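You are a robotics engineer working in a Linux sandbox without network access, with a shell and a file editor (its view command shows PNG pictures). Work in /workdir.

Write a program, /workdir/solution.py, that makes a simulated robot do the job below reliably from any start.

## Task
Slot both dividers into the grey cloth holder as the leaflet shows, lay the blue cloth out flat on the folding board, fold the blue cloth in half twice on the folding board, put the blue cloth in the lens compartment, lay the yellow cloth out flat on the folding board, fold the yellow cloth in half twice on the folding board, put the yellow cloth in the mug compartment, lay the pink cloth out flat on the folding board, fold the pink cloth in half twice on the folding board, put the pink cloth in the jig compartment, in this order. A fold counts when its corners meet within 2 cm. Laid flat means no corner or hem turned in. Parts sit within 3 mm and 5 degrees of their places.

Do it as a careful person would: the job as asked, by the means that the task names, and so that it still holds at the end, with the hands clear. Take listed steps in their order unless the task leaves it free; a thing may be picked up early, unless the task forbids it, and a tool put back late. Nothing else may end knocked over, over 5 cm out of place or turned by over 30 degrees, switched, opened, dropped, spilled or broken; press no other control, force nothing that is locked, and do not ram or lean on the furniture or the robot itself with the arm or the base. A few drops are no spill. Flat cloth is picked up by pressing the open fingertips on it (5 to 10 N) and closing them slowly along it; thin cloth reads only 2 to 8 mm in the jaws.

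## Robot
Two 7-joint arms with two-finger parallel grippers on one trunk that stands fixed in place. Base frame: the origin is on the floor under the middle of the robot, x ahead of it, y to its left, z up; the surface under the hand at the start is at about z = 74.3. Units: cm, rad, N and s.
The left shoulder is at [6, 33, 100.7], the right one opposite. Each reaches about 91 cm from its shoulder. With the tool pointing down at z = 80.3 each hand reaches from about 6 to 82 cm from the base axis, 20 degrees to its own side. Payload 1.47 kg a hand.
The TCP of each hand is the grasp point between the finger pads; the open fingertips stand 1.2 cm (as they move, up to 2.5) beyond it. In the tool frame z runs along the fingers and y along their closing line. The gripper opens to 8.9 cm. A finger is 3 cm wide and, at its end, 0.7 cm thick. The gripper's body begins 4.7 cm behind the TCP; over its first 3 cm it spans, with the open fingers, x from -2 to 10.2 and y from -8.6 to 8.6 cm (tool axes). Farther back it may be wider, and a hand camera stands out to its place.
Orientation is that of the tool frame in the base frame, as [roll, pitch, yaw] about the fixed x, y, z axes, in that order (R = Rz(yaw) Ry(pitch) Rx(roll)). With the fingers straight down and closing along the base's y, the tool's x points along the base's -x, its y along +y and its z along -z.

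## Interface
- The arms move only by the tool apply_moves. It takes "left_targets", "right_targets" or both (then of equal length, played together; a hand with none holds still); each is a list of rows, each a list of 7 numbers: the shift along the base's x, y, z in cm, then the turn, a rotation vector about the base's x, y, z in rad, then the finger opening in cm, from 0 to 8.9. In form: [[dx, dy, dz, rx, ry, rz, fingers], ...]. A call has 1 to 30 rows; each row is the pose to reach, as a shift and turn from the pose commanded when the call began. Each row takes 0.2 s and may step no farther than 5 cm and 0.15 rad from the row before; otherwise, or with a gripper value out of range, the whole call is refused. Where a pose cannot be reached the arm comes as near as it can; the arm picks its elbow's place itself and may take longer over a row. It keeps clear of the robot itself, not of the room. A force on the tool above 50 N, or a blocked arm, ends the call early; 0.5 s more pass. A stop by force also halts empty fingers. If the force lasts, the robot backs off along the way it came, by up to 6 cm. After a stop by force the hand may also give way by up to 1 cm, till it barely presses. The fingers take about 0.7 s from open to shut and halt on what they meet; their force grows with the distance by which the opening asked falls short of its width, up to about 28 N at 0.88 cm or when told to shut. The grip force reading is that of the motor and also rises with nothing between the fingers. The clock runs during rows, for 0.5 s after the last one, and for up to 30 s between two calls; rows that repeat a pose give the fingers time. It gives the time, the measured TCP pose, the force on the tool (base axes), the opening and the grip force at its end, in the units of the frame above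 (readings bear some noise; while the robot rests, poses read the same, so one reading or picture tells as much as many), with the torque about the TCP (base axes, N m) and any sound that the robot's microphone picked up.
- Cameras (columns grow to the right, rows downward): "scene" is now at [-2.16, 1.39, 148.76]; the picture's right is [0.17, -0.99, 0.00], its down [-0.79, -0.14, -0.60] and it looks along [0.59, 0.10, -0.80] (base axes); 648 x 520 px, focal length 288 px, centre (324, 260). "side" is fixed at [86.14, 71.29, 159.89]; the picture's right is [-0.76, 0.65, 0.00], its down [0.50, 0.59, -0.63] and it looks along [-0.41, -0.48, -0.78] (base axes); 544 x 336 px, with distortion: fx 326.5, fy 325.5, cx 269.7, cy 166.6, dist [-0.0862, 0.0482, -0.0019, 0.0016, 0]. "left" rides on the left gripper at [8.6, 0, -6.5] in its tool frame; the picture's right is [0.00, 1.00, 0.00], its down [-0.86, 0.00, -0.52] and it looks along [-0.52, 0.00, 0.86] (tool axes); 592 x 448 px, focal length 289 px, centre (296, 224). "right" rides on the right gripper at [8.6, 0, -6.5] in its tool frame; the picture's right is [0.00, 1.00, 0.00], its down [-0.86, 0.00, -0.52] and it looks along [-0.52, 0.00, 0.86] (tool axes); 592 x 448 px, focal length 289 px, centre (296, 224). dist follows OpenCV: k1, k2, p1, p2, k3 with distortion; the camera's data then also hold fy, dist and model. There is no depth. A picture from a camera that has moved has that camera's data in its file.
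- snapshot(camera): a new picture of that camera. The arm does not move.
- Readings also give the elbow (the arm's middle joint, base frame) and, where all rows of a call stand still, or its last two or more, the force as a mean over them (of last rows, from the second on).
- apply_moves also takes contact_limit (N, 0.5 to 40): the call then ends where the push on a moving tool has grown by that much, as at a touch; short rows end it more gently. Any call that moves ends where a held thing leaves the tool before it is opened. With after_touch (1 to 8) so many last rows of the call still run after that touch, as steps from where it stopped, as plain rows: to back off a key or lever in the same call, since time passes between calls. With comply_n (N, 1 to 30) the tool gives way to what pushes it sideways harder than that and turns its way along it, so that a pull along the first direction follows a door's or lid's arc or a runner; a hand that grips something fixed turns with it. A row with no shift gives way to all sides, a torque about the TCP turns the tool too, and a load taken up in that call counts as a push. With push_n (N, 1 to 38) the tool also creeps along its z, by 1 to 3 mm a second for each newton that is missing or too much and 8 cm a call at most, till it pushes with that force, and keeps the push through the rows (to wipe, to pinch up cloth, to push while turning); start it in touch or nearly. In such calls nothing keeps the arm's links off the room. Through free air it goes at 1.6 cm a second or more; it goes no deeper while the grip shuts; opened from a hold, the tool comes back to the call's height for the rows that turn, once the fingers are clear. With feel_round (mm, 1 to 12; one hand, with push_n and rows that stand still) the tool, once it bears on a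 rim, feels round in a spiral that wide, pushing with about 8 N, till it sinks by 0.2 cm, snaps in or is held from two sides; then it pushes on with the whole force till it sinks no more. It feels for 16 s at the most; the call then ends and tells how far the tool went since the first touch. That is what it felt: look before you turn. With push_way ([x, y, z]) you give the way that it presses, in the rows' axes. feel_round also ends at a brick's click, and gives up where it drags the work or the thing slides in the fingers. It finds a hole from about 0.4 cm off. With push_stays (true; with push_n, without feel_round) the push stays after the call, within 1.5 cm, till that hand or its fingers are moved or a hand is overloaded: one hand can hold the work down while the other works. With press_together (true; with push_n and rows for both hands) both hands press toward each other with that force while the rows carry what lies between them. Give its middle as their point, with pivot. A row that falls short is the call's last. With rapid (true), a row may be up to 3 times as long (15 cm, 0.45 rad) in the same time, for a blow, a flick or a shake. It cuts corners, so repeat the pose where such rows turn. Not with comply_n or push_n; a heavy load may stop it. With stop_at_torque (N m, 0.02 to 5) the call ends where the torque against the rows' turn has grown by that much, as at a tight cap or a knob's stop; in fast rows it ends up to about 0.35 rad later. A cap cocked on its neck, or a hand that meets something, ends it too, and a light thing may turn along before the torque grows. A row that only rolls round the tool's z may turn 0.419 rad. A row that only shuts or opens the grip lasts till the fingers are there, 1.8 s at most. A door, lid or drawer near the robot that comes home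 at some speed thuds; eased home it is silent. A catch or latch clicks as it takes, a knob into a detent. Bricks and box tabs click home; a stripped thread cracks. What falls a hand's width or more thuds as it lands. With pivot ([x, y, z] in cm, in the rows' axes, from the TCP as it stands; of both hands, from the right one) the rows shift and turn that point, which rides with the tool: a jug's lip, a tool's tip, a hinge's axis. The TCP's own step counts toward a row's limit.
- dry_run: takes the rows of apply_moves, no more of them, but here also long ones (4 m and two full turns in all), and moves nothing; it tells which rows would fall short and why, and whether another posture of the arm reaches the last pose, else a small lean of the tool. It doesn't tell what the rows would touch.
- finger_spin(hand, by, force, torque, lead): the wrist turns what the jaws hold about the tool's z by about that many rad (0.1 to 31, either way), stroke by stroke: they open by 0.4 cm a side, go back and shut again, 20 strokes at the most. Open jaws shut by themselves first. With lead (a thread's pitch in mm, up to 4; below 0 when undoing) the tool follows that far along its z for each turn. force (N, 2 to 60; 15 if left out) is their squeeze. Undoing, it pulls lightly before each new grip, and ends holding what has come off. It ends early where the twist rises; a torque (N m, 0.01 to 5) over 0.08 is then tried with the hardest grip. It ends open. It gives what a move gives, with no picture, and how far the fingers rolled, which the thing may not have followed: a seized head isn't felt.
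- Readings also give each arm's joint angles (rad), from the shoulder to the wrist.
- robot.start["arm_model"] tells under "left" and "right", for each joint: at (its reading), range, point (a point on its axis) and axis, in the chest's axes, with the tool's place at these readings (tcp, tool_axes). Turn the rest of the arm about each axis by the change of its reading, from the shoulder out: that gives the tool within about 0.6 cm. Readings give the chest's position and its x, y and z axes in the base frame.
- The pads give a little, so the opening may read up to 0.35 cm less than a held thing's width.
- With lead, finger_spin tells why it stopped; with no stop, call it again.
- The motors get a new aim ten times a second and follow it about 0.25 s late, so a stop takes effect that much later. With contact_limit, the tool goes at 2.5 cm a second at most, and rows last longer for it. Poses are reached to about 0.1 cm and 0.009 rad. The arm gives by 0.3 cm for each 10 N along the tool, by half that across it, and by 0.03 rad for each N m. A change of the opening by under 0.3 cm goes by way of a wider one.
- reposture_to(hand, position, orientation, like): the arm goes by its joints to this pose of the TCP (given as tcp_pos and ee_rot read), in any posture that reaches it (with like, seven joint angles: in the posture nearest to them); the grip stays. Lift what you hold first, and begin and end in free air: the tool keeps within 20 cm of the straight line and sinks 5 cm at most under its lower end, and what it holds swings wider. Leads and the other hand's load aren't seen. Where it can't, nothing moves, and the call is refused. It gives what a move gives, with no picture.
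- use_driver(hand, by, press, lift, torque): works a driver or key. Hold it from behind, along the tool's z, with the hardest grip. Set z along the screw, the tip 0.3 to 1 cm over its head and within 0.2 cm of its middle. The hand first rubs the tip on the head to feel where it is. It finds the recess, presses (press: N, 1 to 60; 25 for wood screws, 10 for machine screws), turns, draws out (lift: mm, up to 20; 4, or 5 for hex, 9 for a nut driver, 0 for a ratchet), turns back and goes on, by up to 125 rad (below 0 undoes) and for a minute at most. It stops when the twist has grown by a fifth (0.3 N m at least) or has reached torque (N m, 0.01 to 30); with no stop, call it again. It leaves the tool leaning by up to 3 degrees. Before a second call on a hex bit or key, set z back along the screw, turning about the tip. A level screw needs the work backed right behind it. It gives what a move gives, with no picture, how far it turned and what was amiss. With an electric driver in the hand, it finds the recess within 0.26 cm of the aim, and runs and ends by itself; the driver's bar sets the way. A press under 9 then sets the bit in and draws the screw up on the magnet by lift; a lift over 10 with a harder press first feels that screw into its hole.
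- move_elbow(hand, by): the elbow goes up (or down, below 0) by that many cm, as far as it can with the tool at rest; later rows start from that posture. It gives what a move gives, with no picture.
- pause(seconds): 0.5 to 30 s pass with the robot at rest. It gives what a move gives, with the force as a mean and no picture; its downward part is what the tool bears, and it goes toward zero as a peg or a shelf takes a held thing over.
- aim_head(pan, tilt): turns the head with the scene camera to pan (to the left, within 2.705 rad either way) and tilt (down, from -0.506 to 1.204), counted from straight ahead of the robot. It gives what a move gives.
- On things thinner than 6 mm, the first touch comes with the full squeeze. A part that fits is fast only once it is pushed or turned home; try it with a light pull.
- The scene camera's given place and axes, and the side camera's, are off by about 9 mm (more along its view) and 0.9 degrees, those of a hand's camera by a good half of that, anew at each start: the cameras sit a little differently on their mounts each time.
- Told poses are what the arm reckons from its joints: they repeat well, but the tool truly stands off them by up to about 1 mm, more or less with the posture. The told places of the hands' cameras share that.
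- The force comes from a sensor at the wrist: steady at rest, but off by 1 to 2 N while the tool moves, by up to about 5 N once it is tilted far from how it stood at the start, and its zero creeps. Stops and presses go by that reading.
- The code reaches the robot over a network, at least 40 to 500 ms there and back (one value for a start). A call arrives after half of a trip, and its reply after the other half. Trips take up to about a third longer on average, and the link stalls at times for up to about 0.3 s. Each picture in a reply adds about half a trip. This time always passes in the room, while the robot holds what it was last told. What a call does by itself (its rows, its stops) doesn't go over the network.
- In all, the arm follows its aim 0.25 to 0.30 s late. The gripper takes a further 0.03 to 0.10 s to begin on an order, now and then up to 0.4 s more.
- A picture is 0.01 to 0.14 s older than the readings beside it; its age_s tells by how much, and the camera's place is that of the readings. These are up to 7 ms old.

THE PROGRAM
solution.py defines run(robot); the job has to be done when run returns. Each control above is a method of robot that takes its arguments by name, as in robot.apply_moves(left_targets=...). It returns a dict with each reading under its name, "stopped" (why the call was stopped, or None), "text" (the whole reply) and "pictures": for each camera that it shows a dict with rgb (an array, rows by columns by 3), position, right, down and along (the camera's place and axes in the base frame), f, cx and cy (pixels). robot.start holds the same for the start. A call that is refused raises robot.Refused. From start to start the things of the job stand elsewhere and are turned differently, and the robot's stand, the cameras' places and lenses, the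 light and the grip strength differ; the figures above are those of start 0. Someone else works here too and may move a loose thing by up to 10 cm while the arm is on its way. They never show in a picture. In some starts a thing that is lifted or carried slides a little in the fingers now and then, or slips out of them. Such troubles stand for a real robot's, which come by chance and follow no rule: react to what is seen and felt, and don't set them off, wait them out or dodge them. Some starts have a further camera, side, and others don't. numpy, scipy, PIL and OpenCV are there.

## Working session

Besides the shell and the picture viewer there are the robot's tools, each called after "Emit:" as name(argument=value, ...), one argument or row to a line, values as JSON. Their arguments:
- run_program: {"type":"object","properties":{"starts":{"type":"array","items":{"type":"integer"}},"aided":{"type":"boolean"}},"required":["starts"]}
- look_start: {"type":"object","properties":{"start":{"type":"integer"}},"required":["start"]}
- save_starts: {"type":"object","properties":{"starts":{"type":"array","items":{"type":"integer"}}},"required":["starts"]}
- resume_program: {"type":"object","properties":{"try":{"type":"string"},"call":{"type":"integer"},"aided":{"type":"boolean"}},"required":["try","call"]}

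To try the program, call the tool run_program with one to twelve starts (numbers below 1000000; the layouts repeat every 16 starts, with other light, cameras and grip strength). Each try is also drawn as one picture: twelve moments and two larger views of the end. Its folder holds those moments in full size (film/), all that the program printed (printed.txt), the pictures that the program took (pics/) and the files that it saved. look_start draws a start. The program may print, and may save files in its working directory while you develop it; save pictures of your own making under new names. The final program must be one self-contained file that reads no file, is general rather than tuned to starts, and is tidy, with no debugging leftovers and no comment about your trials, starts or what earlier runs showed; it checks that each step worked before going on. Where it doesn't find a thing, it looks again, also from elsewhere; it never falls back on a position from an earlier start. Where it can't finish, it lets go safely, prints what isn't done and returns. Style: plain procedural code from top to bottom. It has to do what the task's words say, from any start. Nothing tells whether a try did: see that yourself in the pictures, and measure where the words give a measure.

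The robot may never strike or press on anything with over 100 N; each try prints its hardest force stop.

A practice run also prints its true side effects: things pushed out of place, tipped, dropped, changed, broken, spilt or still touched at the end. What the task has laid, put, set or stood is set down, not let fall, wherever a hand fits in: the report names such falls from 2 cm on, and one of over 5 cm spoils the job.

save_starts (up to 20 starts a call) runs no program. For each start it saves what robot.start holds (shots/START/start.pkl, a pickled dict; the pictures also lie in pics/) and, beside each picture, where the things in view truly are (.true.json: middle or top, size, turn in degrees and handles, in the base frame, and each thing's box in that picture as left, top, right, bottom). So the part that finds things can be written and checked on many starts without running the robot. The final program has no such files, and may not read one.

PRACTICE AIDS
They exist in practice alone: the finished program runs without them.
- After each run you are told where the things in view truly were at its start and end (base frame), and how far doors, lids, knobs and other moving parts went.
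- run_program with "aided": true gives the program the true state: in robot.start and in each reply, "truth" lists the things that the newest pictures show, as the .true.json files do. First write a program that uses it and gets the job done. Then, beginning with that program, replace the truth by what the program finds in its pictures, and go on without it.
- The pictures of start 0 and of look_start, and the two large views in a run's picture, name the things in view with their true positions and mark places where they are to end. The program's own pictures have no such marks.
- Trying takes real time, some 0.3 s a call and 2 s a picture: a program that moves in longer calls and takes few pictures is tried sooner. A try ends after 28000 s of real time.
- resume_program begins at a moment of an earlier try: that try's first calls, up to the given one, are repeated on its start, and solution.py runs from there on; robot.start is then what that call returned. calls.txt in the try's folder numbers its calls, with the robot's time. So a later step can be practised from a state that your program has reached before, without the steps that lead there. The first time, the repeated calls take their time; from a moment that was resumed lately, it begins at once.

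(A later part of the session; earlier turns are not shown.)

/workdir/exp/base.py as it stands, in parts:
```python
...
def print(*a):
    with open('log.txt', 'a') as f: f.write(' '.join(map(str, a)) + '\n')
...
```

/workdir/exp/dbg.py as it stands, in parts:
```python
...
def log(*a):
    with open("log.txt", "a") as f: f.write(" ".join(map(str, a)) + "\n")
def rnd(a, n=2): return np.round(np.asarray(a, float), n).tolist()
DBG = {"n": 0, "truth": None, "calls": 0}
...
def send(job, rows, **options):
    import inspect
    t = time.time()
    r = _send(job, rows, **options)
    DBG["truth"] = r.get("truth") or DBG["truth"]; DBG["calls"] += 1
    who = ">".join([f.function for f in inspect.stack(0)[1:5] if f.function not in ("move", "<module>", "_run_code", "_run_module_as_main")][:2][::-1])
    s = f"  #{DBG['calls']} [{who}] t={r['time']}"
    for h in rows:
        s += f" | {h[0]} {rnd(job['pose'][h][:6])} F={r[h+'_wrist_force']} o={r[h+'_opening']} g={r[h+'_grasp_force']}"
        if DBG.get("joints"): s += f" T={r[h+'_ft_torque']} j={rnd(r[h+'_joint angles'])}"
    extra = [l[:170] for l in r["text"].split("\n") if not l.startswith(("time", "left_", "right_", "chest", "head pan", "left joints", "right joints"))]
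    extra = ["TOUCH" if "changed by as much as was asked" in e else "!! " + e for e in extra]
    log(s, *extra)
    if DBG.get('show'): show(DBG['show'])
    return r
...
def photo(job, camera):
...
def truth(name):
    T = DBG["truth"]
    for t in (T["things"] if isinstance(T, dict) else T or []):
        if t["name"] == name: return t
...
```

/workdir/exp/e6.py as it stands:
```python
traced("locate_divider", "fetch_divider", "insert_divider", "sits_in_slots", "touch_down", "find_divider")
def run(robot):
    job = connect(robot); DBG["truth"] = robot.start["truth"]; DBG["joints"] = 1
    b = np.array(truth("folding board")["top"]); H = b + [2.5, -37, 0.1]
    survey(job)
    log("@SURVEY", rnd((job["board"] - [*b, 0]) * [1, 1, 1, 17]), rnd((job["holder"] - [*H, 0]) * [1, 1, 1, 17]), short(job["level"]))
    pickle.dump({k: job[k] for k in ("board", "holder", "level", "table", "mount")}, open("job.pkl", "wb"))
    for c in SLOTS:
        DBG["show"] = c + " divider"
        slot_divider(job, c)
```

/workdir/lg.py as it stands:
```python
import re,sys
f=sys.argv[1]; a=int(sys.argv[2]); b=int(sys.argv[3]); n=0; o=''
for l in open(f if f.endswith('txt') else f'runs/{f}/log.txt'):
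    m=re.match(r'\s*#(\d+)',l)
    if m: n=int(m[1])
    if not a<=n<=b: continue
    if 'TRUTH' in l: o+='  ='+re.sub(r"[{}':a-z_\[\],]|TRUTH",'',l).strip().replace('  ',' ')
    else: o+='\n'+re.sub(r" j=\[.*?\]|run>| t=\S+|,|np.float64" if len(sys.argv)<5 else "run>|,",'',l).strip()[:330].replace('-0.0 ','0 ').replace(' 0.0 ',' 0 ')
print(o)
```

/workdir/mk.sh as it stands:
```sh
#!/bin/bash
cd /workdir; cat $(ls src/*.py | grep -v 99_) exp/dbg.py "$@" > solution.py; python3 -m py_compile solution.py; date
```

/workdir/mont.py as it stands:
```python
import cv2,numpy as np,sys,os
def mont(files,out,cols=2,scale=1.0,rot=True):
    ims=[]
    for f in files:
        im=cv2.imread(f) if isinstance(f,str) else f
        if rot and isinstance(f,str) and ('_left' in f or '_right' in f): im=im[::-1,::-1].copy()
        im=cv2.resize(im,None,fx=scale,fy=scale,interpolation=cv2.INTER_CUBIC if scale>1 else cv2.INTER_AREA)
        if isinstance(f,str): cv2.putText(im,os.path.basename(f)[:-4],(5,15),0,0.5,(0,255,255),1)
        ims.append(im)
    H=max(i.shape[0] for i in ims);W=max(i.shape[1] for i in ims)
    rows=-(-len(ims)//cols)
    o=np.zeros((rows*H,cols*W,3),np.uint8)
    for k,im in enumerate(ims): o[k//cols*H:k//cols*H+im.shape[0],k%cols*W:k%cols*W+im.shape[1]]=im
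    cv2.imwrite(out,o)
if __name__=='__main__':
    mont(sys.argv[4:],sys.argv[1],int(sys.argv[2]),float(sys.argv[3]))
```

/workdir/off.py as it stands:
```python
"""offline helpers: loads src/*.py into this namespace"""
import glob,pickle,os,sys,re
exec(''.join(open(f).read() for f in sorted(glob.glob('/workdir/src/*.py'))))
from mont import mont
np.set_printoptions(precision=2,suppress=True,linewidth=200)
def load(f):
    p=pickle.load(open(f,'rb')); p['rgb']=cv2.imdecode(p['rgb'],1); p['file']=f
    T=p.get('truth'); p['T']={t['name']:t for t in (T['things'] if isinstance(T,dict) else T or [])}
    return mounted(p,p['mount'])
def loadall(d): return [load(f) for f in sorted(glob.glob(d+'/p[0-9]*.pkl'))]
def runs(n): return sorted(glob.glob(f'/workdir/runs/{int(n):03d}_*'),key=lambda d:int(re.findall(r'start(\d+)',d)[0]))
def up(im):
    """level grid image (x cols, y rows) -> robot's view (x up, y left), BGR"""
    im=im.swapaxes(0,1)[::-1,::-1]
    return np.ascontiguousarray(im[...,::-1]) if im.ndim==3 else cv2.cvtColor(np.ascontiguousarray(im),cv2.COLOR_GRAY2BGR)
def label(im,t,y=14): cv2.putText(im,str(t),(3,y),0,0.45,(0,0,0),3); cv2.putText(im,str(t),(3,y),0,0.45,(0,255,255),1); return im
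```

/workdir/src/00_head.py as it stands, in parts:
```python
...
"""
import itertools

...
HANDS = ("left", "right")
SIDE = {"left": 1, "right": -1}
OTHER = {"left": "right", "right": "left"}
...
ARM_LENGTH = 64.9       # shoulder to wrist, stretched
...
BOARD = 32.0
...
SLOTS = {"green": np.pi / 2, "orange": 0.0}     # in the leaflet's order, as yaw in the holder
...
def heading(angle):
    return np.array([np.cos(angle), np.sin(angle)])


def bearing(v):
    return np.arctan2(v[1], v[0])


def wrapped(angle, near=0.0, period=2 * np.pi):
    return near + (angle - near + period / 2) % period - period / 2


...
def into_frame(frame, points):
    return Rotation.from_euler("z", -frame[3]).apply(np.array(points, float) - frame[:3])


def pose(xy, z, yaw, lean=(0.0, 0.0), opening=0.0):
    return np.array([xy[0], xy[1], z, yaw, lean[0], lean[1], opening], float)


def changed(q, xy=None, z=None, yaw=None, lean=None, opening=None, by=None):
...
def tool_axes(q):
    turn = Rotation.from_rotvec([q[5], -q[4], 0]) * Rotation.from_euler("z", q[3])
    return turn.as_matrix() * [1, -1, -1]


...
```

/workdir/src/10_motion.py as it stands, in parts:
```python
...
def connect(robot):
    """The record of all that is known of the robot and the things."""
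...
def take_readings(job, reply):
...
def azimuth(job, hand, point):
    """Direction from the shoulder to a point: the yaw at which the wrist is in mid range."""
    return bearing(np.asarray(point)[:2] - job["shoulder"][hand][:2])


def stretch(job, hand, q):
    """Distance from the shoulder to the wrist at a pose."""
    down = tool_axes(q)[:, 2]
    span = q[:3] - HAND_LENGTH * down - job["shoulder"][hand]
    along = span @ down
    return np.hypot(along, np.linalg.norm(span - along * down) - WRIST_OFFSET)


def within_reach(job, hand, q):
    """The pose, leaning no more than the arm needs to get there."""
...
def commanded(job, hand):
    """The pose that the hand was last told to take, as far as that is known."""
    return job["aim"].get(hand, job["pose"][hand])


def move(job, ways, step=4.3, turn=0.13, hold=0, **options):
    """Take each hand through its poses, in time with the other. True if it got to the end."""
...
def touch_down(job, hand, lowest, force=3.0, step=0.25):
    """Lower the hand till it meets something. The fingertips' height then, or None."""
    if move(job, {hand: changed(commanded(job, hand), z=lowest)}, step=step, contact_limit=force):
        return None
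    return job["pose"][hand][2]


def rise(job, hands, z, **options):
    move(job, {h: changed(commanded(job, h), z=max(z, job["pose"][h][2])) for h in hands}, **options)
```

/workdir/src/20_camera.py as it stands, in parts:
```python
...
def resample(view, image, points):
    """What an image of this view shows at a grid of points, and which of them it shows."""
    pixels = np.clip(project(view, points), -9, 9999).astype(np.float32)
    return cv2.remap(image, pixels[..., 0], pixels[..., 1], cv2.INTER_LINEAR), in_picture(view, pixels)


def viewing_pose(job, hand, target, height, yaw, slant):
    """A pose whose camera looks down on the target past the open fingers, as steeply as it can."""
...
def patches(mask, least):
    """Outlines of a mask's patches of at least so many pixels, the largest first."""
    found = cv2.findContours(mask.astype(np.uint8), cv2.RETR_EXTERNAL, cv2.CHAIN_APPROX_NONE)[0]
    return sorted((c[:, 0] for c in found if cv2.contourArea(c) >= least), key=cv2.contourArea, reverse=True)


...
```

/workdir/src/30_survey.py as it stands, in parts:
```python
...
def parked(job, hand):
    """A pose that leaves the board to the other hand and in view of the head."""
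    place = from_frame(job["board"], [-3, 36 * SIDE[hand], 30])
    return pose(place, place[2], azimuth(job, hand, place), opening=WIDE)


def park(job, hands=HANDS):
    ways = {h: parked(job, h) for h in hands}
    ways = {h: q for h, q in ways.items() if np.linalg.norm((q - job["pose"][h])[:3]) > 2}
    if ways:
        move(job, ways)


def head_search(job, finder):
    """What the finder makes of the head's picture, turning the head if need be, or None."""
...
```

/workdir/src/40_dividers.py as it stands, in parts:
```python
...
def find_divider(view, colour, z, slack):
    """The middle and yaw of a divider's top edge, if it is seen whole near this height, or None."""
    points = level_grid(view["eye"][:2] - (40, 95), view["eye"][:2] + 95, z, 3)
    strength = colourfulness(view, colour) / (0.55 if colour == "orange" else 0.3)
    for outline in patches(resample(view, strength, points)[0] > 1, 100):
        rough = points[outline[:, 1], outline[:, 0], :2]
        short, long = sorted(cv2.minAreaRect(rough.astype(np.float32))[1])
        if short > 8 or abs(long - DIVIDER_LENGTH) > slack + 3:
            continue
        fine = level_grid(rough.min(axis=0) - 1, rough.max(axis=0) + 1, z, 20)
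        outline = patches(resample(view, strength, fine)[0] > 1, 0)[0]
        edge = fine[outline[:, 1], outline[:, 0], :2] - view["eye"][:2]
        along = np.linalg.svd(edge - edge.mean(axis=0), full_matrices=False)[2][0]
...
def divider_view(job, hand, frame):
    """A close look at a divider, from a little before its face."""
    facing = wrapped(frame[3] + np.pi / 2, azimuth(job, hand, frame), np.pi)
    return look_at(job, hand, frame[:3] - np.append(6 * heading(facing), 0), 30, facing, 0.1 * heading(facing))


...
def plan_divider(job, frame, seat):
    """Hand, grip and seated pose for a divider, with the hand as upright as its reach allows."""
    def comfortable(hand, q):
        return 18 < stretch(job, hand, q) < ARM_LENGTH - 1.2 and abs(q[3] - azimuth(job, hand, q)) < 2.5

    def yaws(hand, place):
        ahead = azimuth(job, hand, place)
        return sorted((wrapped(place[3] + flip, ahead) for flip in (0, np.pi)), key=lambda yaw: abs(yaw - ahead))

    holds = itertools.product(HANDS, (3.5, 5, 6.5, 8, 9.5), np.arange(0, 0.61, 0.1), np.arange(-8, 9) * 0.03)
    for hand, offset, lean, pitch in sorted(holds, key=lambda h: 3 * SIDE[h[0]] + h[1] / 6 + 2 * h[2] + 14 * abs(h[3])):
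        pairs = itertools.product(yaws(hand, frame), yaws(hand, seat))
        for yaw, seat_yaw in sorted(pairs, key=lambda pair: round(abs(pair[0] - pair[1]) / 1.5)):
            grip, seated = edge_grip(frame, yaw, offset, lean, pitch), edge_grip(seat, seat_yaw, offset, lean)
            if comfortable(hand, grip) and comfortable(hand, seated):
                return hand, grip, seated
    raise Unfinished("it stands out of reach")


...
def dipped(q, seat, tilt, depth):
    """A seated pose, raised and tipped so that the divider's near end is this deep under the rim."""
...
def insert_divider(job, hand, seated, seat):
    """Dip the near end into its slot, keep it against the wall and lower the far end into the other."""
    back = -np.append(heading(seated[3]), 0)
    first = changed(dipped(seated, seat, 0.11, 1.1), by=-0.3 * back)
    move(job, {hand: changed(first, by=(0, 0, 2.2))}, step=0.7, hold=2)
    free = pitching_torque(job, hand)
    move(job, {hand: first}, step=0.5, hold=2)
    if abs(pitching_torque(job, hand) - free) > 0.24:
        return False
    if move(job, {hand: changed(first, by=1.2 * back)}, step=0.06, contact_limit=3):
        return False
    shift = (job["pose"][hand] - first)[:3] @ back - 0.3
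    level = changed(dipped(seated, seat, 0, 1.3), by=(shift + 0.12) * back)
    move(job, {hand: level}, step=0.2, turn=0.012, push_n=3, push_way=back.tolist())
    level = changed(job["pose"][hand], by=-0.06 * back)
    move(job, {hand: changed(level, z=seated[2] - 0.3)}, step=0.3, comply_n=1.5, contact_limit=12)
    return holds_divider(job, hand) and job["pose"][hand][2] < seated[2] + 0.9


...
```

Emit:
run_program(
  starts=[32,33,26,47,39,43],
  aided=true,
)

```text
start 32: the program crashed; ended at 204 s after 109 calls; force stops 0; side effects: none; picture: runs/012_start32/film.png
truly, at the start (base frame, cm): green divider middle [69.0, 13.5, 76.6], turned -90.0 degrees; orange divider middle [73.0, 13.5, 76.6], turned -90.0 degrees; blue cloth middle [42.8, 45.5, 75.4], its own corners [[47.9, 37.5, 75.8], [54.5, 53.0, 74.2], [35.3, 55.5, 74.1], [33.3, 38.0, 74.4]], 47% lying open; folding board top [50.0, 13.5, 74.3], turned 90.0 degrees; lens compartment top [43.9, -14.9, 74.4], turned 90.0 degrees; yellow cloth middle [54.8, 43.5, 75.5], its own corners [[49.5, 34.4, 74.1], [58.7, 34.6, 74.1], [60.0, 50.8, 74.1], [49.6, 49.2, 74.1]], 31% lying open; mug compartment top [43.9, -32.1, 74.4], turned 90.0 degrees; pink cloth middle [71.1, 47.4, 75.2], its own corners [[81.6, 38.5, 74.7], [78.9, 58.6, 74.1], [64.4, 56.0, 74.1], [61.1, 38.3, 74.1]], 51% lying open; jig compartment top [61.1, -14.9, 74.4], turned 90.0 degrees
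truly, at the end (base frame, cm): green divider middle [52.5, -23.4, 76.6], turned -90.0 degrees; orange divider middle [52.9, -23.5, 81.0], turned -131.0 degrees; blue cloth middle [42.8, 45.5, 75.4], its own corners [[47.9, 37.5, 75.8], [54.5, 53.0, 74.2], [35.3, 55.5, 74.1], [33.3, 38.0, 74.4]], 47% lying open; folding board top [50.0, 13.5, 74.3], turned 90.0 degrees; lens compartment top [43.9, -14.9, 74.4], turned 90.0 degrees; yellow cloth middle [54.8, 43.5, 75.5], its own corners [[49.5, 34.4, 74.1], [58.7, 34.6, 74.1], [60.0, 50.8, 74.1], [49.6, 49.2, 74.1]], 31% lying open; mug compartment top [43.9, -32.1, 74.4], turned 90.0 degrees; pink cloth middle [71.1, 47.4, 75.2], its own corners [[81.6, 38.5, 74.7], [78.9, 58.6, 74.1], [64.4, 56.0, 74.1], [61.1, 38.3, 74.1]], 51% lying open; jig compartment top [61.1, -14.9, 74.4], turned 90.0 degrees
Traceback (most recent call last):
  File "solution.py", line 770, in run
    slot_divider(job, c)
    ~~~~~~~~~~~~^^^^^^^^
  File "solution.py", line 700, in slot_divider
    raise Unfinished("it would not go into its slots")
<run_path>.Unfinished: it would not go into its slots

start 33: the program ran to its end; ended at 194 s after 87 calls; force stops 0; side effects: none; picture: runs/012_start33/film.png
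truly, at the start (base frame, cm): green divider middle [69.0, -1.5, 76.6], turned -90.0 degrees; orange divider middle [77.2, 0.6, 76.2], turned -89.0 degrees; blue cloth middle [42.3, 26.5, 75.4], its own corners [[49.4, 18.2, 74.1], [53.6, 33.0, 77.0], [33.2, 36.2, 74.1], [31.7, 15.2, 74.2]], 53% lying open; folding board top [50.0, -1.5, 74.3], turned 90.0 degrees; lens compartment top [43.9, -29.9, 74.4], turned 90.0 degrees; yellow cloth middle [54.8, 28.5, 75.5], its own corners [[49.1, 19.6, 74.1], [58.7, 19.6, 74.1], [60.0, 35.8, 74.1], [49.7, 34.2, 74.1]], 31% lying open; mug compartment top [43.9, -47.1, 74.4], turned 90.0 degrees; pink cloth middle [73.5, 33.3, 74.1], its own corners [[85.0, 18.2, 74.1], [88.5, 43.9, 74.2], [62.5, 47.7, 74.1], [59.8, 22.5, 76.7]], 100% lying open; jig compartment top [61.1, -29.9, 74.4], turned 90.0 degrees
truly, at the end (base frame, cm): green divider middle [52.5, -38.5, 76.6], turned -90.0 degrees; orange divider middle [52.5, -38.5, 76.6], turned -180.0 degrees; blue cloth middle [42.3, 26.5, 75.4], its own corners [[49.4, 18.2, 74.1], [53.6, 33.0, 77.0], [33.2, 36.2, 74.1], [31.7, 15.2, 74.2]], 53% lying open; folding board top [50.0, -1.5, 74.3], turned 90.0 degrees; lens compartment top [43.9, -29.9, 74.4], turned 90.0 degrees; yellow cloth middle [54.8, 28.5, 75.5], its own corners [[49.1, 19.6, 74.1], [58.7, 19.6, 74.1], [60.0, 35.8, 74.1], [49.7, 34.2, 74.1]], 31% lying open; mug compartment top [43.9, -47.1, 74.4], turned 90.0 degrees; pink cloth middle [73.5, 33.3, 74.1], its own corners [[85.0, 18.2, 74.1], [88.5, 43.9, 74.2], [62.5, 47.7, 74.1], [59.8, 22.5, 76.7]], 100% lying open; jig compartment top [61.1, -29.9, 74.4], turned 90.0 degrees; leaflet middle [90.1, -2.8, 87.3], turned -87.0 degrees

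start 26: the program crashed; ended at 327 s after 226 calls; force stops 0; side effects: none; picture: runs/012_start26/film.png
truly, at the start (base frame, cm): green divider middle [64.0, 3.5, 76.6], turned -90.0 degrees; orange divider middle [70.3, 3.2, 76.2], turned -91.0 degrees; blue cloth middle [38.0, 36.1, 75.3], its own corners [[45.8, 27.2, 76.0], [50.5, 44.4, 74.7], [31.5, 46.6, 74.1], [31.0, 23.9, 74.8]], 52% lying open; folding board top [45.0, 3.5, 74.3], turned 90.0 degrees; lens compartment top [38.9, -24.9, 74.4], turned 90.0 degrees; yellow cloth middle [49.8, 33.5, 75.5], its own corners [[44.0, 24.5, 74.1], [53.7, 24.6, 74.1], [55.0, 40.8, 74.1], [44.6, 39.2, 74.1]], 31% lying open; mug compartment top [38.9, -42.1, 74.4], turned 90.0 degrees; pink cloth middle [65.1, 35.2, 75.3], its own corners [[73.9, 25.0, 74.1], [73.3, 45.8, 74.1], [57.2, 44.5, 74.1], [55.6, 27.6, 74.1]], 50% lying open; jig compartment top [56.1, -24.9, 74.4], turned 90.0 degrees; leaflet middle [82.4, 2.2, 87.3], turned -89.0 degrees
truly, at the end (base frame, cm): green divider middle [47.5, -33.5, 76.6], turned -90.0 degrees; orange divider middle [47.4, -33.4, 76.6], turned -180.0 degrees; blue cloth middle [38.0, 36.1, 75.3], its own corners [[45.8, 27.2, 76.0], [50.5, 44.4, 74.7], [31.5, 46.6, 74.1], [31.0, 23.9, 74.8]], 52% lying open; folding board top [45.0, 3.5, 74.3], turned 90.0 degrees; lens compartment top [38.9, -24.9, 74.4], turned 90.0 degrees; yellow cloth middle [49.8, 33.5, 75.5], its own corners [[44.0, 24.5, 74.1], [53.7, 24.6, 74.1], [55.0, 40.8, 74.1], [44.6, 39.2, 74.1]], 31% lying open; mug compartment top [38.9, -42.1, 74.4], turned 90.0 degrees; pink cloth middle [65.1, 35.2, 75.3], its own corners [[73.9, 25.0, 74.1], [73.3, 45.8, 74.1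], [57.2, 44.5, 74.1], [55.6, 27.6, 74.1]], 50% lying open; jig compartment top [56.1, -24.9, 74.4], turned 90.0 degrees
Traceback (most recent call last):
  File "solution.py", line 770, in run
    slot_divider(job, c)
    ~~~~~~~~~~~~^^^^^^^^
  File "solution.py", line 700, in slot_divider
    raise Unfinished("it would not go into its slots")
<run_path>.Unfinished: it would not go into its slots

start 47: the program crashed; ended at 220 s after 128 calls; force stops 0; side effects: none; picture: runs/012_start47/film.png
truly, at the start (base frame, cm): green divider middle [74.0, 2.9, 76.6], turned -90.0 degrees; orange divider middle [78.0, 3.5, 76.6], turned -90.0 degrees; blue cloth middle [50.0, 34.2, 76.0], its own corners [[56.5, 25.9, 74.1], [60.2, 42.3, 75.9], [43.0, 44.4, 76.2], [41.4, 22.9, 74.1]], 49% lying open; folding board top [55.0, 3.5, 74.3], turned 90.0 degrees; lens compartment top [48.9, -24.9, 74.4], turned 90.0 degrees; yellow cloth middle [59.8, 33.5, 75.5], its own corners [[54.3, 24.5, 74.1], [63.7, 24.6, 74.1], [65.0, 40.8, 74.1], [54.6, 39.2, 74.1]], 31% lying open; mug compartment top [48.9, -42.1, 74.4], turned 90.0 degrees; pink cloth middle [75.5, 34.7, 75.2], its own corners [[86.0, 25.6, 74.7], [84.2, 45.5, 74.1], [66.3, 43.2, 74.1], [67.4, 24.5, 74.1]], 51% lying open; jig compartment top [66.1, -24.9, 74.4], turned 90.0 degrees
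truly, at the end (base frame, cm): green divider middle [57.5, -33.6, 76.6], turned -90.0 degrees; orange divider middle [81.0, 3.5, 75.2], turned -85.0 degrees; blue cloth middle [50.0, 34.2, 76.0], its own corners [[56.5, 25.9, 74.1], [60.2, 42.3, 75.9], [43.0, 44.4, 76.2], [41.4, 22.9, 74.1]], 49% lying open; folding board top [55.0, 3.5, 74.3], turned 90.0 degrees; lens compartment top [48.9, -24.9, 74.4], turned 90.0 degrees; yellow cloth middle [59.8, 33.5, 75.5], its own corners [[54.3, 24.5, 74.1], [63.7, 24.6, 74.1], [65.0, 40.8, 74.1], [54.6, 39.2, 74.1]], 31% lying open; mug compartment top [48.9, -42.1, 74.4], turned 90.0 degrees; pink cloth middle [75.5, 34.7, 75.2], its own corners [[86.0, 25.6, 74.7], [84.2, 45.5, 74.1], [66.3, 43.2, 74.1], [67.4, 24.5, 74.1]], 51% lying open; jig compartment top [66.1, -24.9, 74.4], turned 90.0 degrees; leaflet middle [93.3, 3.6, 87.3], turned -81.0 degrees
Traceback (most recent call last):
  File "solution.py", line 770, in run
    slot_divider(job, c)
    ~~~~~~~~~~~~^^^^^^^^
  File "solution.py", line 700, in slot_divider
    raise Unfinished("it would not go into its slots")
<run_path>.Unfinished: it would not go into its slots

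start 39: the program ran to its end; ended at 184 s after 86 calls; force stops 0; side effects: none; picture: runs/012_start39/film.png
truly, at the start (base frame, cm): green divider middle [64.0, -1.5, 76.6], turned -90.0 degrees; orange divider middle [68.0, -1.5, 76.6], turned -90.0 degrees; blue cloth middle [37.6, 30.0, 75.6], its own corners [[44.1, 23.2, 76.3], [49.0, 38.5, 75.2], [30.2, 40.3, 75.3], [29.0, 19.4, 74.8]], 44% lying open; folding board top [45.0, -1.5, 74.3], turned 90.0 degrees; lens compartment top [38.9, -29.9, 74.4], turned 90.0 degrees; yellow cloth middle [49.8, 28.5, 75.5], its own corners [[44.1, 19.5, 74.1], [53.7, 19.6, 74.1], [55.0, 35.8, 74.1], [44.6, 34.2, 74.1]], 31% lying open; mug compartment top [38.9, -47.1, 74.4], turned 90.0 degrees; pink cloth middle [67.1, 31.9, 75.2], its own corners [[75.2, 23.7, 74.6], [74.8, 41.8, 74.1], [57.6, 40.5, 74.1], [57.9, 22.5, 74.1]], 47% lying open; jig compartment top [56.1, -29.9, 74.4], turned 90.0 degrees; leaflet middle [81.4, 4.8, 87.3], turned -89.0 degrees
truly, at the end (base frame, cm): green divider middle [47.5, -38.6, 76.6], turned -90.0 degrees; orange divider middle [47.5, -38.5, 76.6], turned -180.0 degrees; blue cloth middle [37.6, 30.0, 75.6], its own corners [[44.1, 23.2, 76.3], [49.0, 38.5, 75.2], [30.2, 40.3, 75.3], [29.0, 19.4, 74.8]], 44% lying open; folding board top [45.0, -1.5, 74.3], turned 90.0 degrees; lens compartment top [38.9, -29.9, 74.4], turned 90.0 degrees; yellow cloth middle [49.8, 28.5, 75.5], its own corners [[44.1, 19.5, 74.1], [53.7, 19.6, 74.1], [55.0, 35.8, 74.1], [44.6, 34.2, 74.1]], 31% lying open; mug compartment top [38.9, -47.1, 74.4], turned 90.0 degrees; pink cloth middle [67.1, 31.9, 75.2], its own corners [[75.2, 23.7, 74.6], [74.8,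 41.8, 74.1], [57.6, 40.5, 74.1], [57.9, 22.5, 74.1]], 47% lying open; jig compartment top [56.1, -29.9, 74.4], turned 90.0 degrees

start 43: the program ran to its end; ended at 174 s after 86 calls; force stops 0; side effects: none; picture: runs/012_start43/film.png
truly, at the start (base frame, cm): green divider middle [64.0, 3.5, 76.6], turned -90.0 degrees; orange divider middle [68.0, 3.5, 76.6], turned -90.0 degrees; blue cloth middle [36.4, 34.9, 75.3], its own corners [[41.1, 26.5, 74.4], [48.0, 43.2, 74.9], [29.7, 45.4, 76.1], [30.5, 22.5, 74.1]], 52% lying open; folding board top [45.0, 3.5, 74.3], turned 90.0 degrees; lens compartment top [38.9, -24.9, 74.4], turned 90.0 degrees; yellow cloth middle [49.8, 33.5, 75.5], its own corners [[44.3, 24.4, 74.1], [53.7, 24.6, 74.1], [55.0, 40.8, 74.1], [44.6, 39.2, 74.1]], 31% lying open; mug compartment top [38.9, -42.1, 74.4], turned 90.0 degrees; pink cloth middle [66.8, 37.7, 75.2], its own corners [[75.6, 28.6, 74.1], [74.5, 48.2, 74.1], [59.5, 47.0, 74.1], [56.8, 28.6, 74.1]], 50% lying open; jig compartment top [56.1, -24.9, 74.4], turned 90.0 degrees; leaflet middle [83.2, 7.8, 87.3], turned -88.0 degrees
truly, at the end (base frame, cm): green divider middle [47.5, -33.5, 76.6], turned -90.0 degrees; orange divider middle [47.5, -33.4, 76.6], turned 180.0 degrees; blue cloth middle [36.4, 34.9, 75.3], its own corners [[41.1, 26.5, 74.4], [48.0, 43.2, 74.9], [29.7, 45.4, 76.1], [30.5, 22.5, 74.1]], 52% lying open; folding board top [45.0, 3.5, 74.3], turned 90.0 degrees; lens compartment top [38.9, -24.9, 74.4], turned 90.0 degrees; yellow cloth middle [49.8, 33.5, 75.5], its own corners [[44.3, 24.4, 74.1], [53.7, 24.6, 74.1], [55.0, 40.8, 74.1], [44.6, 39.2, 74.1]], 31% lying open; mug compartment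 top [38.9, -42.1, 74.4], turned 90.0 degrees; pink cloth middle [66.8, 37.7, 75.2], its own corners [[75.6, 28.6, 74.1], [74.5, 48.2, 74.1], [59.5, 47.0, 74.1], [56.8, 28.6, 74.1]], 50% lying open; jig compartment top [56.1, -24.9, 74.4], turned 90.0 degrees
```

```bash
cd /workdir; for d in runs/012*; do echo $d $(grep -hE '^@(SURV|fetch|insert|sits|touch)|!!' $d/log.txt | sed 's/.*!!/!!/; s/,//g; s/_divider right//; s/touch_down right -> //' | cut -c1-110); done
```

```text
runs/012_start26 @touch_down left -> 74.32 @74.36 @SURVEY [0.07 0.04 0.04 0.0] [0.14 0.11 -0.02 -0.0] {'left': 74.32 'right': 74.36} @fetch -> True @insert -> True @78.95 @78.94 @sits_in_slots green -> True @fetch -> True @insert -> True @sits_in_slots orange -> False
runs/012_start32 @touch_down left -> 74.28 @74.27 @SURVEY [-0.01 0.06 -0.02 0.01] [-0.03 0.09 0.02 0.01] {'left': 74.28 'right': 74.27} @fetch -> True @insert -> True @78.88 @78.91 @sits_in_slots green -> True @fetch -> True !! stopped in row 3 (right hand): the arm was blocked (arm near the robot's body); the commanded pose is now t !! stops so far: 1 !! stops so far: 1 TOUCH !! stops so far: 1 !! stops so far: 1 TOUCH @insert -> False !! stops so far: 1 !! stops so far: 1 !! stops so far: 1 @83.73 !! stops so far: 1 !! stops so far: 1 !! stops so far: 1 !! stops so far: 1 !! stops so far: 1 !! stops so far: 1 !! stops so far: 1 !! stops so far: 1 !! stops so far: 1 !! stops so far: 1 !! stops so far: 1 !! stops so far: 1 !! stops so far: 1 !! stops so far: 1 !! stops so far: 1 !! stops so far: 1 !! stops so far: 1
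runs/012_start33 @touch_down left -> 74.27 @74.26 @SURVEY [-0.01 0.09 -0.03 0.02] [-0.01 0.05 0.03 0.03] {'left': 74.27 'right': 74.26} @fetch -> True @insert -> True @78.85 @78.85 @sits_in_slots green -> True @fetch -> True @insert -> True @78.86 @78.9 @sits_in_slots orange -> True
runs/012_start39 @touch_down left -> 74.24 @74.29 @SURVEY [-0.01 0.02 -0.03 -0.01] [0.03 -0.01 -0.04 0.01] {'left': 74.24 'right': 74.29} @fetch -> True @insert -> True @78.88 @78.87 @sits_in_slots green -> True @fetch -> True @insert -> True @78.88 @78.87 @sits_in_slots orange -> True
runs/012_start43 @touch_down left -> 74.27 @74.25 @SURVEY [-0.08 -0.01 -0.04 -0.01] [-0.02 -0.0 -0.0 0.0] {'left': 74.27 'right': 74.25} @fetch -> True @insert -> True @78.84 @78.83 @sits_in_slots green -> True @fetch -> True @insert -> True @78.85 @78.87 @sits_in_slots orange -> True
runs/012_start47 @touch_down left -> 74.27 @74.29 @SURVEY [0.01 -0.01 -0.02 0.02] [-0.03 0.01 0.01 0.02] {'left': 74.27 'right': 74.29} @fetch -> True @insert -> True @78.87 @78.87 @sits_in_slots green -> True !! stopped in row 7 (right hand): the held thing left the tool; the commanded pose is now the measured one @fetch -> False
```

```bash
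cd /workdir && python3 lg.py 012_start32 64 70 j | cut -c1-420; n=$(grep -m1 'left the tool' runs/012_start47/log.txt | sed 's/ *#\([0-9]*\).*/\1/'); python3 lg.py 012_start47 $((n-1)) $n | cut -c1-300; grep -h -m1 'left the tool' runs/011_start33/log.txt | cut -c1-100;  grep -B4 'sits_in_slots orange' runs/012_start26/log.txt | cut -c1-100; cat > t1.py <<'E'
from off import *
def pic(p): return label(np.ascontiguousarray(p['rgb'][::-1,::-1,::-1] if p['camera']!='scene' else p['rgb'][...,::-1]),f"{p['file'][-17:-4]} {p['tag']}")
ims=[]
for s in (26,39):
    ims+=[pic(p) for p in loadall(f'runs/012_start{s}') if p['tag']=='sits_in_slots'][-1:]
P=loadall('runs/012_start47'); ims+=[pic(p) for p in P if p['camera']!='scene'][-4:-3]
mont(ims,'view/a.png',3,1)
E
python3 t1.py; grep '^def pic' t1.py >> off.py
```

```text
#64 photo p019 right locate_divider
@find_divider orange -> [72.99 13.59 78.78 1.57]
@locate_divider orange -> [72.99 13.59 78.78 1.57]
#65 [g>fetch_divider] t=126.8 | r [73.03 5.69 81.0 1.58 0 0.6] F=[0.3 0.5 1.3] o=2.4 g=0.0 T=[-0.11 0.01 0.02] j=[-2.59 -1.22 2.62 0.73 1.14 1.23 -1.58]  =73.0 13.5 76.6 -90.0 0 74.4 78.9
#66 [g>fetch_divider] t=129.3 | r [73.01 5.63 76.69 1.56 0 0.6] F=[0.3 0.2 0.5] o=2.4 g=0.0 T=[-0.05 0.03 0.03] j=[-2.58 -1.27 2.62 0.75 1.18 1.17 -1.62]  =73.0 13.5 76.6 -90.0 0 74.4 78.9
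#67 [fetch_divider>set_fingers] t=131.0 | r [73.03 5.55 76.65 1.56 0 0.6] F=[-0.1 -0.4 0.2] o=0.4 g=25.8 T=[0.02 0 0.03] j=[-2.58 -1.27 2.62 0.75 1.18 1.17 -1.62]  =73.0 13.5 76.7 -90.0 0 74.4 78.9
#68 [g>fetch_divider] t=132.5 | r [72.95 5.62 79.29 1.57 0 0.6] F=[0.2 0.1 -0.5] o=0.4 g=26.3 T=[-0.09 0.02 0.03] j=[-2.58 -1.24 2.61 0.74 1.17 1.21 -1.61]  =72.9 13.5 79.3 -90.0 0 77.0 81.7
#69 [g>fetch_divider] t=139.2 | r [44.51 -23.32 83.4 0 0.6 0.0] F=[-0.1 -0.4 -0.4] o=0.4 g=26.1 T=[0.06 0.07 0.07] j=[-1.65 0.13 2.33 2.77 1.48 -0.45 -0.92]  =52.4 -23.3 83.4 -180.0 0 81.1 85.7
@fetch_divider right -> True
#70 [g>insert_divider] t=140.8 | r [44.43 -23.38 83.4 0 0.71 -0.0] F=[0.0 -0.6 -0.6] o=0.4 g=25.8 T=[0.07 0.08 0.07] j=[-1.71 0.09 2.39 2.93 1.02 -0.57 -0.42]  =52.3 -23.4 84.3 180.0 6 80.2 88.4

#68 [g>fetch_divider] | r [78.3 -0.11 79.33 1.62 0.14 0.6] F=[0.1 0.2 -0.7] o=0.4 g=25.8 T=[-0.04 0.01 0.0]  =78.3 3.4 79.2 -90.0 9 76.9 81.5
#69 [g>fetch_divider] | r [72.58 -8.57 83.41 1.62 0.09 0.6] F=[-1.5 1.2 0.7] o=0.0 g=22.4 T=[-0.12 -0.17 -0.08] !! stopped in row 7 (right hand): the held thing left the tool; the commanded pose is now the measured one  =81.0 3.5 75.2 -85.0 90 74.0 76.4
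@fetch_divider right -> False
  #56 [run>fetch_divider] t=129.3 | r [49.57, -40.5, 83.34, 0.69, 0.46, 0.38] F=[-1.4, 1.6, 0.4] o=0
  #78 [divider_view>look_at] t=156.6 | r [47.62, -20.28, 97.06, -1.58, 0.0, -0.43] F=[0.5, -0.3, 0.9
   TRUTH orange divider {'centre': [47.4, -33.4, 76.6], 'yaw': -180.0, 'tilt': 0, 'foot_top_z': [74.
  #79 photo p020 right sits_in_slots
@find_divider orange -> None
@sits_in_slots orange -> False
```

View /workdir/view/a.png

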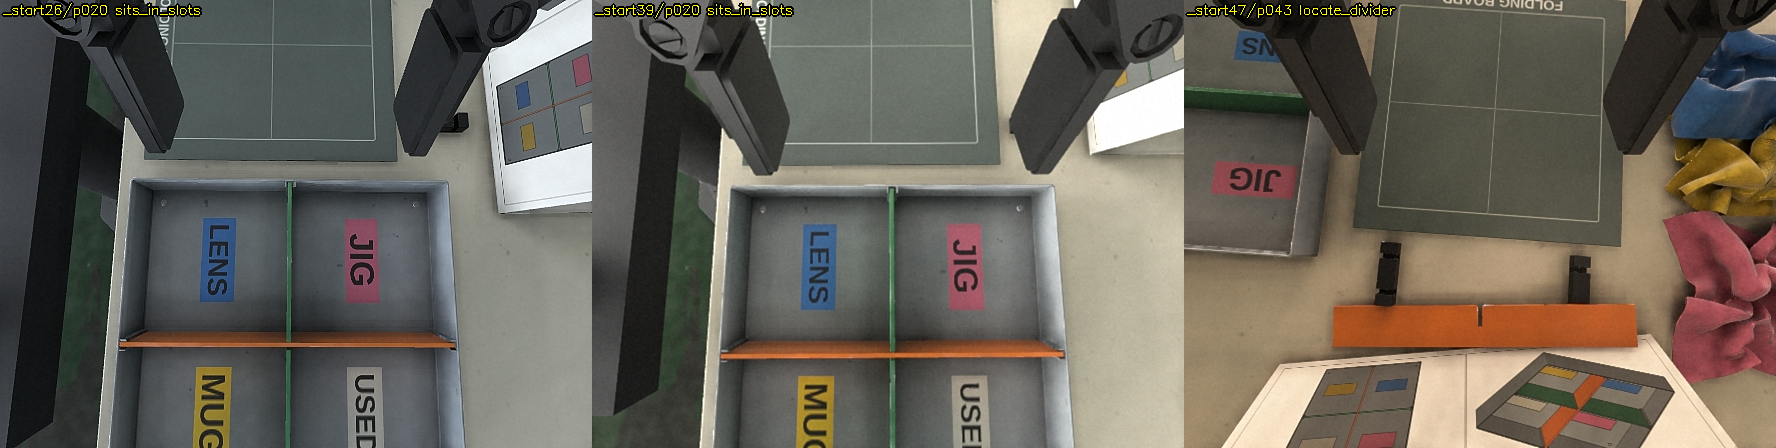

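```bash
cd /workdir
python3 - <<'E'
s=open('src/40_dividers.py').read()
s=s.replace('''    for outline in patches(resample(view, strength, points)''','''    strength = cv2.morphologyEx(strength, cv2.MORPH_CLOSE, np.ones((5, 5)))
    for outline in patches(resample(view, strength, points)''')
s=s.replace("np.append(6 * heading(facing), 0), 30, facing, 0.1 * heading(facing))","np.append(5 * heading(facing), 0), 30, facing, 0.17 * heading(facing))")
s=s.replace("return 18 < stretch(","return 21 < stretch(").replace("14 * abs(h[3])):","90 * h[3] ** 2):")
s=s.replace("if comfortable(hand, grip) and comfortable(hand, seated):","if comfortable(hand, grip) and comfortable(hand, dipped(seated, seat, DIP, 0)):")
s=s.replace("dipped(seated, seat, 0.11, 1.1)","dipped(seated, seat, DIP, 1.1)")
open('src/40_dividers.py','w').write(s)
s=open('src/00_head.py').read()
s=s.replace("SLOTS =","DIP = 0.11              # tilt at which a divider's first end goes into its slot\nSLOTS =")
open('src/00_head.py','w').write(s)
s=open('src/30_survey.py').read()
s=s.replace('''    if ways:
        move(job, ways)
''','''    if ways:
        move(job, ways)
    for hand in hands:
        untwist(job, hand)
''')
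open('src/30_survey.py','w').write(s)
s=open('src/10_motion.py').read()
s+='''def untwist(job, hand):
    """Bring an arm that has wound itself up back to its plain posture, with the hand where it is."""
    joints = job["reply"][hand + "_joint angles"]
    if abs(joints[2]) > 1.2 or abs(joints[4]) > 1.2:
        q = job["pose"][hand]
        ahead = azimuth(job, hand, q)
        like = [ahead, 0, 0, joints[3], 0, abs(joints[5]), SIDE[hand] * (q[3] - ahead)]
        with contextlib.suppress(job["robot"].Refused):
            take_readings(job, job["robot"].reposture_to(
                hand=hand, position=job["reply"][hand + "_tcp_pos"], orientation=job["reply"][hand + "_ee_rot"],
                like=[float(angle) for angle in like]))
            job["aim"].pop(hand, None)


'''
open('src/10_motion.py','w').write(s)
s=open('src/00_head.py').read().replace("import itertools","import contextlib\nimport itertools")
open('src/00_head.py','w').write(s)
import json
sig=[]
for n in range(16):
    T={t['name']:t for t in json.load(open(f'shots/{n}/pics/000_scene.true.json'))['things']}
    sig.append(T['folding board']['top'][:2]+T['blue cloth']['centre'][:2])
s=open('exp/dbg.py').read()
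s=s.replace('''("time", "left_",''','''("time", "stops so far", "left_",''').replace('''not in ("move", "<module>"''','''not in ("move", "g", "<module>"''')
s+=f'''def layout():
    return int(np.argmin(np.linalg.norm(np.array({sig}) - (truth("folding board")["top"][:2] + truth("blue cloth")["centre"][:2]), axis=1)))
'''
open('exp/dbg.py','w').write(s)
E
cat > t1.py <<'E'
from off import *
import json
for d in runs(12):
    print([ (round(float(p.get('length',0)),1) if find_divider(p,c,78.9,1.5) is not None else None) for p,c in zip([p for p in loadall(d) if p['tag']=='sits_in_slots'],SLOTS)],end='')
for n in (0,1,6,14,15):
    T={t['name']:t for t in json.load(open(f'shots/{n}/pics/000_scene.true.json'))['things']}
    b=np.array(T['folding board']['top']); job={'shoulder':{'left':np.array([6,33,100.7]),'right':np.array([6,-33,100.7])}}
    o=[n,b[:2]]
    for c,y in SLOTS.items():
        t=T[c+' divider']; f=np.array([*t['centre'][:2],t['foot_top_z'][1],np.radians(t['yaw'])])
        h,g,s=plan_divider(job,f,np.array([*b+[2.5,-37,4.6],y]))
        o+=[h,round(np.linalg.norm(g[:2]-f[:2]),1),g[3:6],round(s[3],2)]
    print(*o)
E
python3 t1.py
cat > src/50_cloth.py <<'E'
# ---------------------------------------------------------------- handling cloth

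def ground(job, xy):
    """The height of the board or the table at a point."""
    on_board = np.abs(into_frame(job["board"], [*xy[:2], 0])[:2]).max() < BOARD / 2 + 1
    return job["board"][2] if on_board else job["table"]


def leaning_along(job, hand, q):
    """The pose, leaning as far as the arm needs, but so that both fingertips stay at one height."""
    outward = heading(azimuth(job, hand, q))
    way = heading(q[3]) * np.sign(heading(q[3]) @ outward)
    for lean in np.arange(0, 0.62, 0.04):
        leant = changed(q, lean=q[4:6] + lean * way)
        if stretch(job, hand, leant) < ARM_LENGTH - 1.5:
            return leant
    return None


def holds_cloth(job, hand):
    return job["reply"][hand + "_opening"] > 0.02


E
cat > exp/c1.py <<'E'
def aided(robot):
    job = connect(robot); DBG["truth"] = robot.start["truth"]; DBG["joints"] = 1
    if truth("folding board") is None: photo(job, "scene")
    b = np.array(truth("folding board")["top"])
    job.update(board=np.append(b, 0), holder=np.append(b + [2.5, -37, 0.1], 0), table=74.0, level={h: 74.3 for h in HANDS})
    return job
def corners(job, c, fresh=False):
    if fresh or truth(c + " cloth") is None: photo(job, "scene")
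    return np.array(truth(c + " cloth")["own_corners"])
def state(job, c, tag, hand=None):
    DBG["tag"] = tag
    if hand:
        corners(job, c); t = np.array(truth(c + " cloth")["centre"])
        move(job, {OTHER[hand]: parked(job, OTHER[hand]), hand: viewing_pose(job, hand, t, 34, azimuth(job, hand, t), (0, 0))}, hold=1); photo(job, hand)
    K = corners(job, c, not hand)
    log("@" + tag, rnd(K - job["board"][:3], 1), truth(c + " cloth")["lies_open"], "top", round(truth(c + " cloth")["top_z"] - 74.3, 1))
    return K
def pinch(job, grips, w=4.5, bite=3.5, stay=1.0, force=5, roll=0.0, lean=0.0):
    """grips: hand -> (edge point, inward angle, yaw)"""
    qs = {}
    for h, (p, a, yaw) in grips.items():
        xy = p[:2] + (bite - w / 2) * heading(a)
        qs[h] = leaning_along(job, h, pose(xy, ground(job, xy), yaw, roll * heading(a) - lean * heading(yaw), w))
    move(job, {h: [changed(q, by=(0, 0, 9)), changed(q, by=(0, 0, 2))] for h, q in qs.items()})
    for h, q in qs.items():
        touch_down(job, h, q[2] - 0.4, force=3, step=0.3)
        q = job["pose"][h]; d = stay * w / 2 * heading(grips[h][1])
        send(job, {h: [[*(d * k / 7), 0, 0, 0, 0, w * (1 - k / 7)] for k in range(1, 8)]}, push_n=force, push_way=[0, 0, -1])
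    log("@pinch", [(h, job["reply"][h + "_opening"], round(job["pose"][h][2], 2)) for h in qs])
def release(job, hands, w=3.5, up=0.0):
    move(job, {h: changed(commanded(job, h), opening=w, by=(0, 0, up)) for h in hands}, hold=2)
    move(job, {h: changed(commanded(job, h), by=-4 * tool_axes(commanded(job, h))[:, 2]) for h in hands}, step=1.5)
    rise(job, hands, 86)
def corner_grip(job, h, p, centre):
    a = bearing(centre - p)
    return p, a, wrapped(a + SIDE[h] * np.pi / 2, azimuth(job, h, p))
def lay(job, c):
    b = job["board"]
    def both(x, half, z, lean=0.0): return {h: within_reach(job, h, pose(b[:2] + [x, SIDE[h] * half], b[2] + z, SIDE[h] * 0.785, (lean, 0))) for h in HANDS}
    move(job, {h: within_reach(job, h, changed(job["pose"][h], z=b[2] + 29)) for h in HANDS}, step=3)
    move(job, both(8, 10, 30), step=3)
    move(job, both(8, 13, 30), step=0.2, contact_limit=2.5)
    half = (job["pose"]["left"][1] - job["pose"]["right"][1]) / 2 - 0.3
    log("@half", half); state(job, c, "hung")
    way = [both(19, half, 29), both(19, half, 26), both(9, half, 19), both(-7, half, 5), both(-12, half, 1.5), both(-12.5, half, 0.6)]
    move(job, {h: [q[h] for q in way] for h in HANDS}, step=2.2)
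    release(job, HANDS)
def flatten(job, c):
    b = job["board"]; K = corners(job, c); C = K.mean(0)
    i = int(np.argmin(K[:, 0] + np.roll(K[:, 0], -1))); r, l = sorted((i, (i + 1) % 4), key=lambda k: K[k, 1])
    if np.linalg.norm(K[r, :2] - job["shoulder"]["right"][:2]) > 70:
        p, a, yaw = corner_grip(job, "left", K[r], C)
        pinch(job, {"left": (p, a, wrapped(yaw, 0, np.pi))})
        q = job["pose"]["left"]; move(job, {"left": [changed(q, by=(0, -1, 1.5)), changed(q, by=(2, -14, 1.0))]}, step=2); release(job, ["left"])
        K = state(job, c, "dragged", "left")
    for _ in range(3):
        pinch(job, {"left": corner_grip(job, "left", K[l], K.mean(0)), "right": corner_grip(job, "right", K[r], K.mean(0))})
        lay(job, c)
        K = state(job, c, "laid", "right")
        if np.linalg.norm(K - np.roll(K, 1, 0), axis=1).min() > 24.5: return K
        i = int(np.argmax(K[:, 0] + np.roll(K[:, 0], -1))); r, l = sorted((i, (i + 1) % 4), key=lambda k: K[k, 1])
    return None
E
cat > exp/e7.py <<'E'
def run(robot):
    job = aided(robot); park(job)
    state(job, "blue", "start", "left")
    flatten(job, "blue")
E
./mk.sh exp/c1.py exp/e7.py
```

```text
[33.7, 33.4][33.5][33.6, 33.8][33.6, 33.6][33.6, 33.6][33.5]0 [50.  13.5] right 3.5 [1.57 0.   0.4 ] 1.57 right 3.5 [1.6  0.11 0.5 ] 0.0
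1 [50.  -1.5] right 3.5 [1.57 0.   0.  ] 1.57 right 3.5 [1.62 0.1  0.5 ] 0.0
6 [50.   3.5] right 3.5 [1.57 0.   0.  ] 1.57 right 3.5 [1.58 0.03 0.3 ] 0.0
14 [50.   8.5] right 3.5 [1.57 0.   0.2 ] 1.57 right 3.5 [1.58 0.03 0.5 ] 0.0
15 [55.   3.5] right 3.5 [1.58 0.03 0.4 ] 1.57 right 6.5 [1.61 0.11 0.6 ] 0.0
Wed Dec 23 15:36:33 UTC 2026
```

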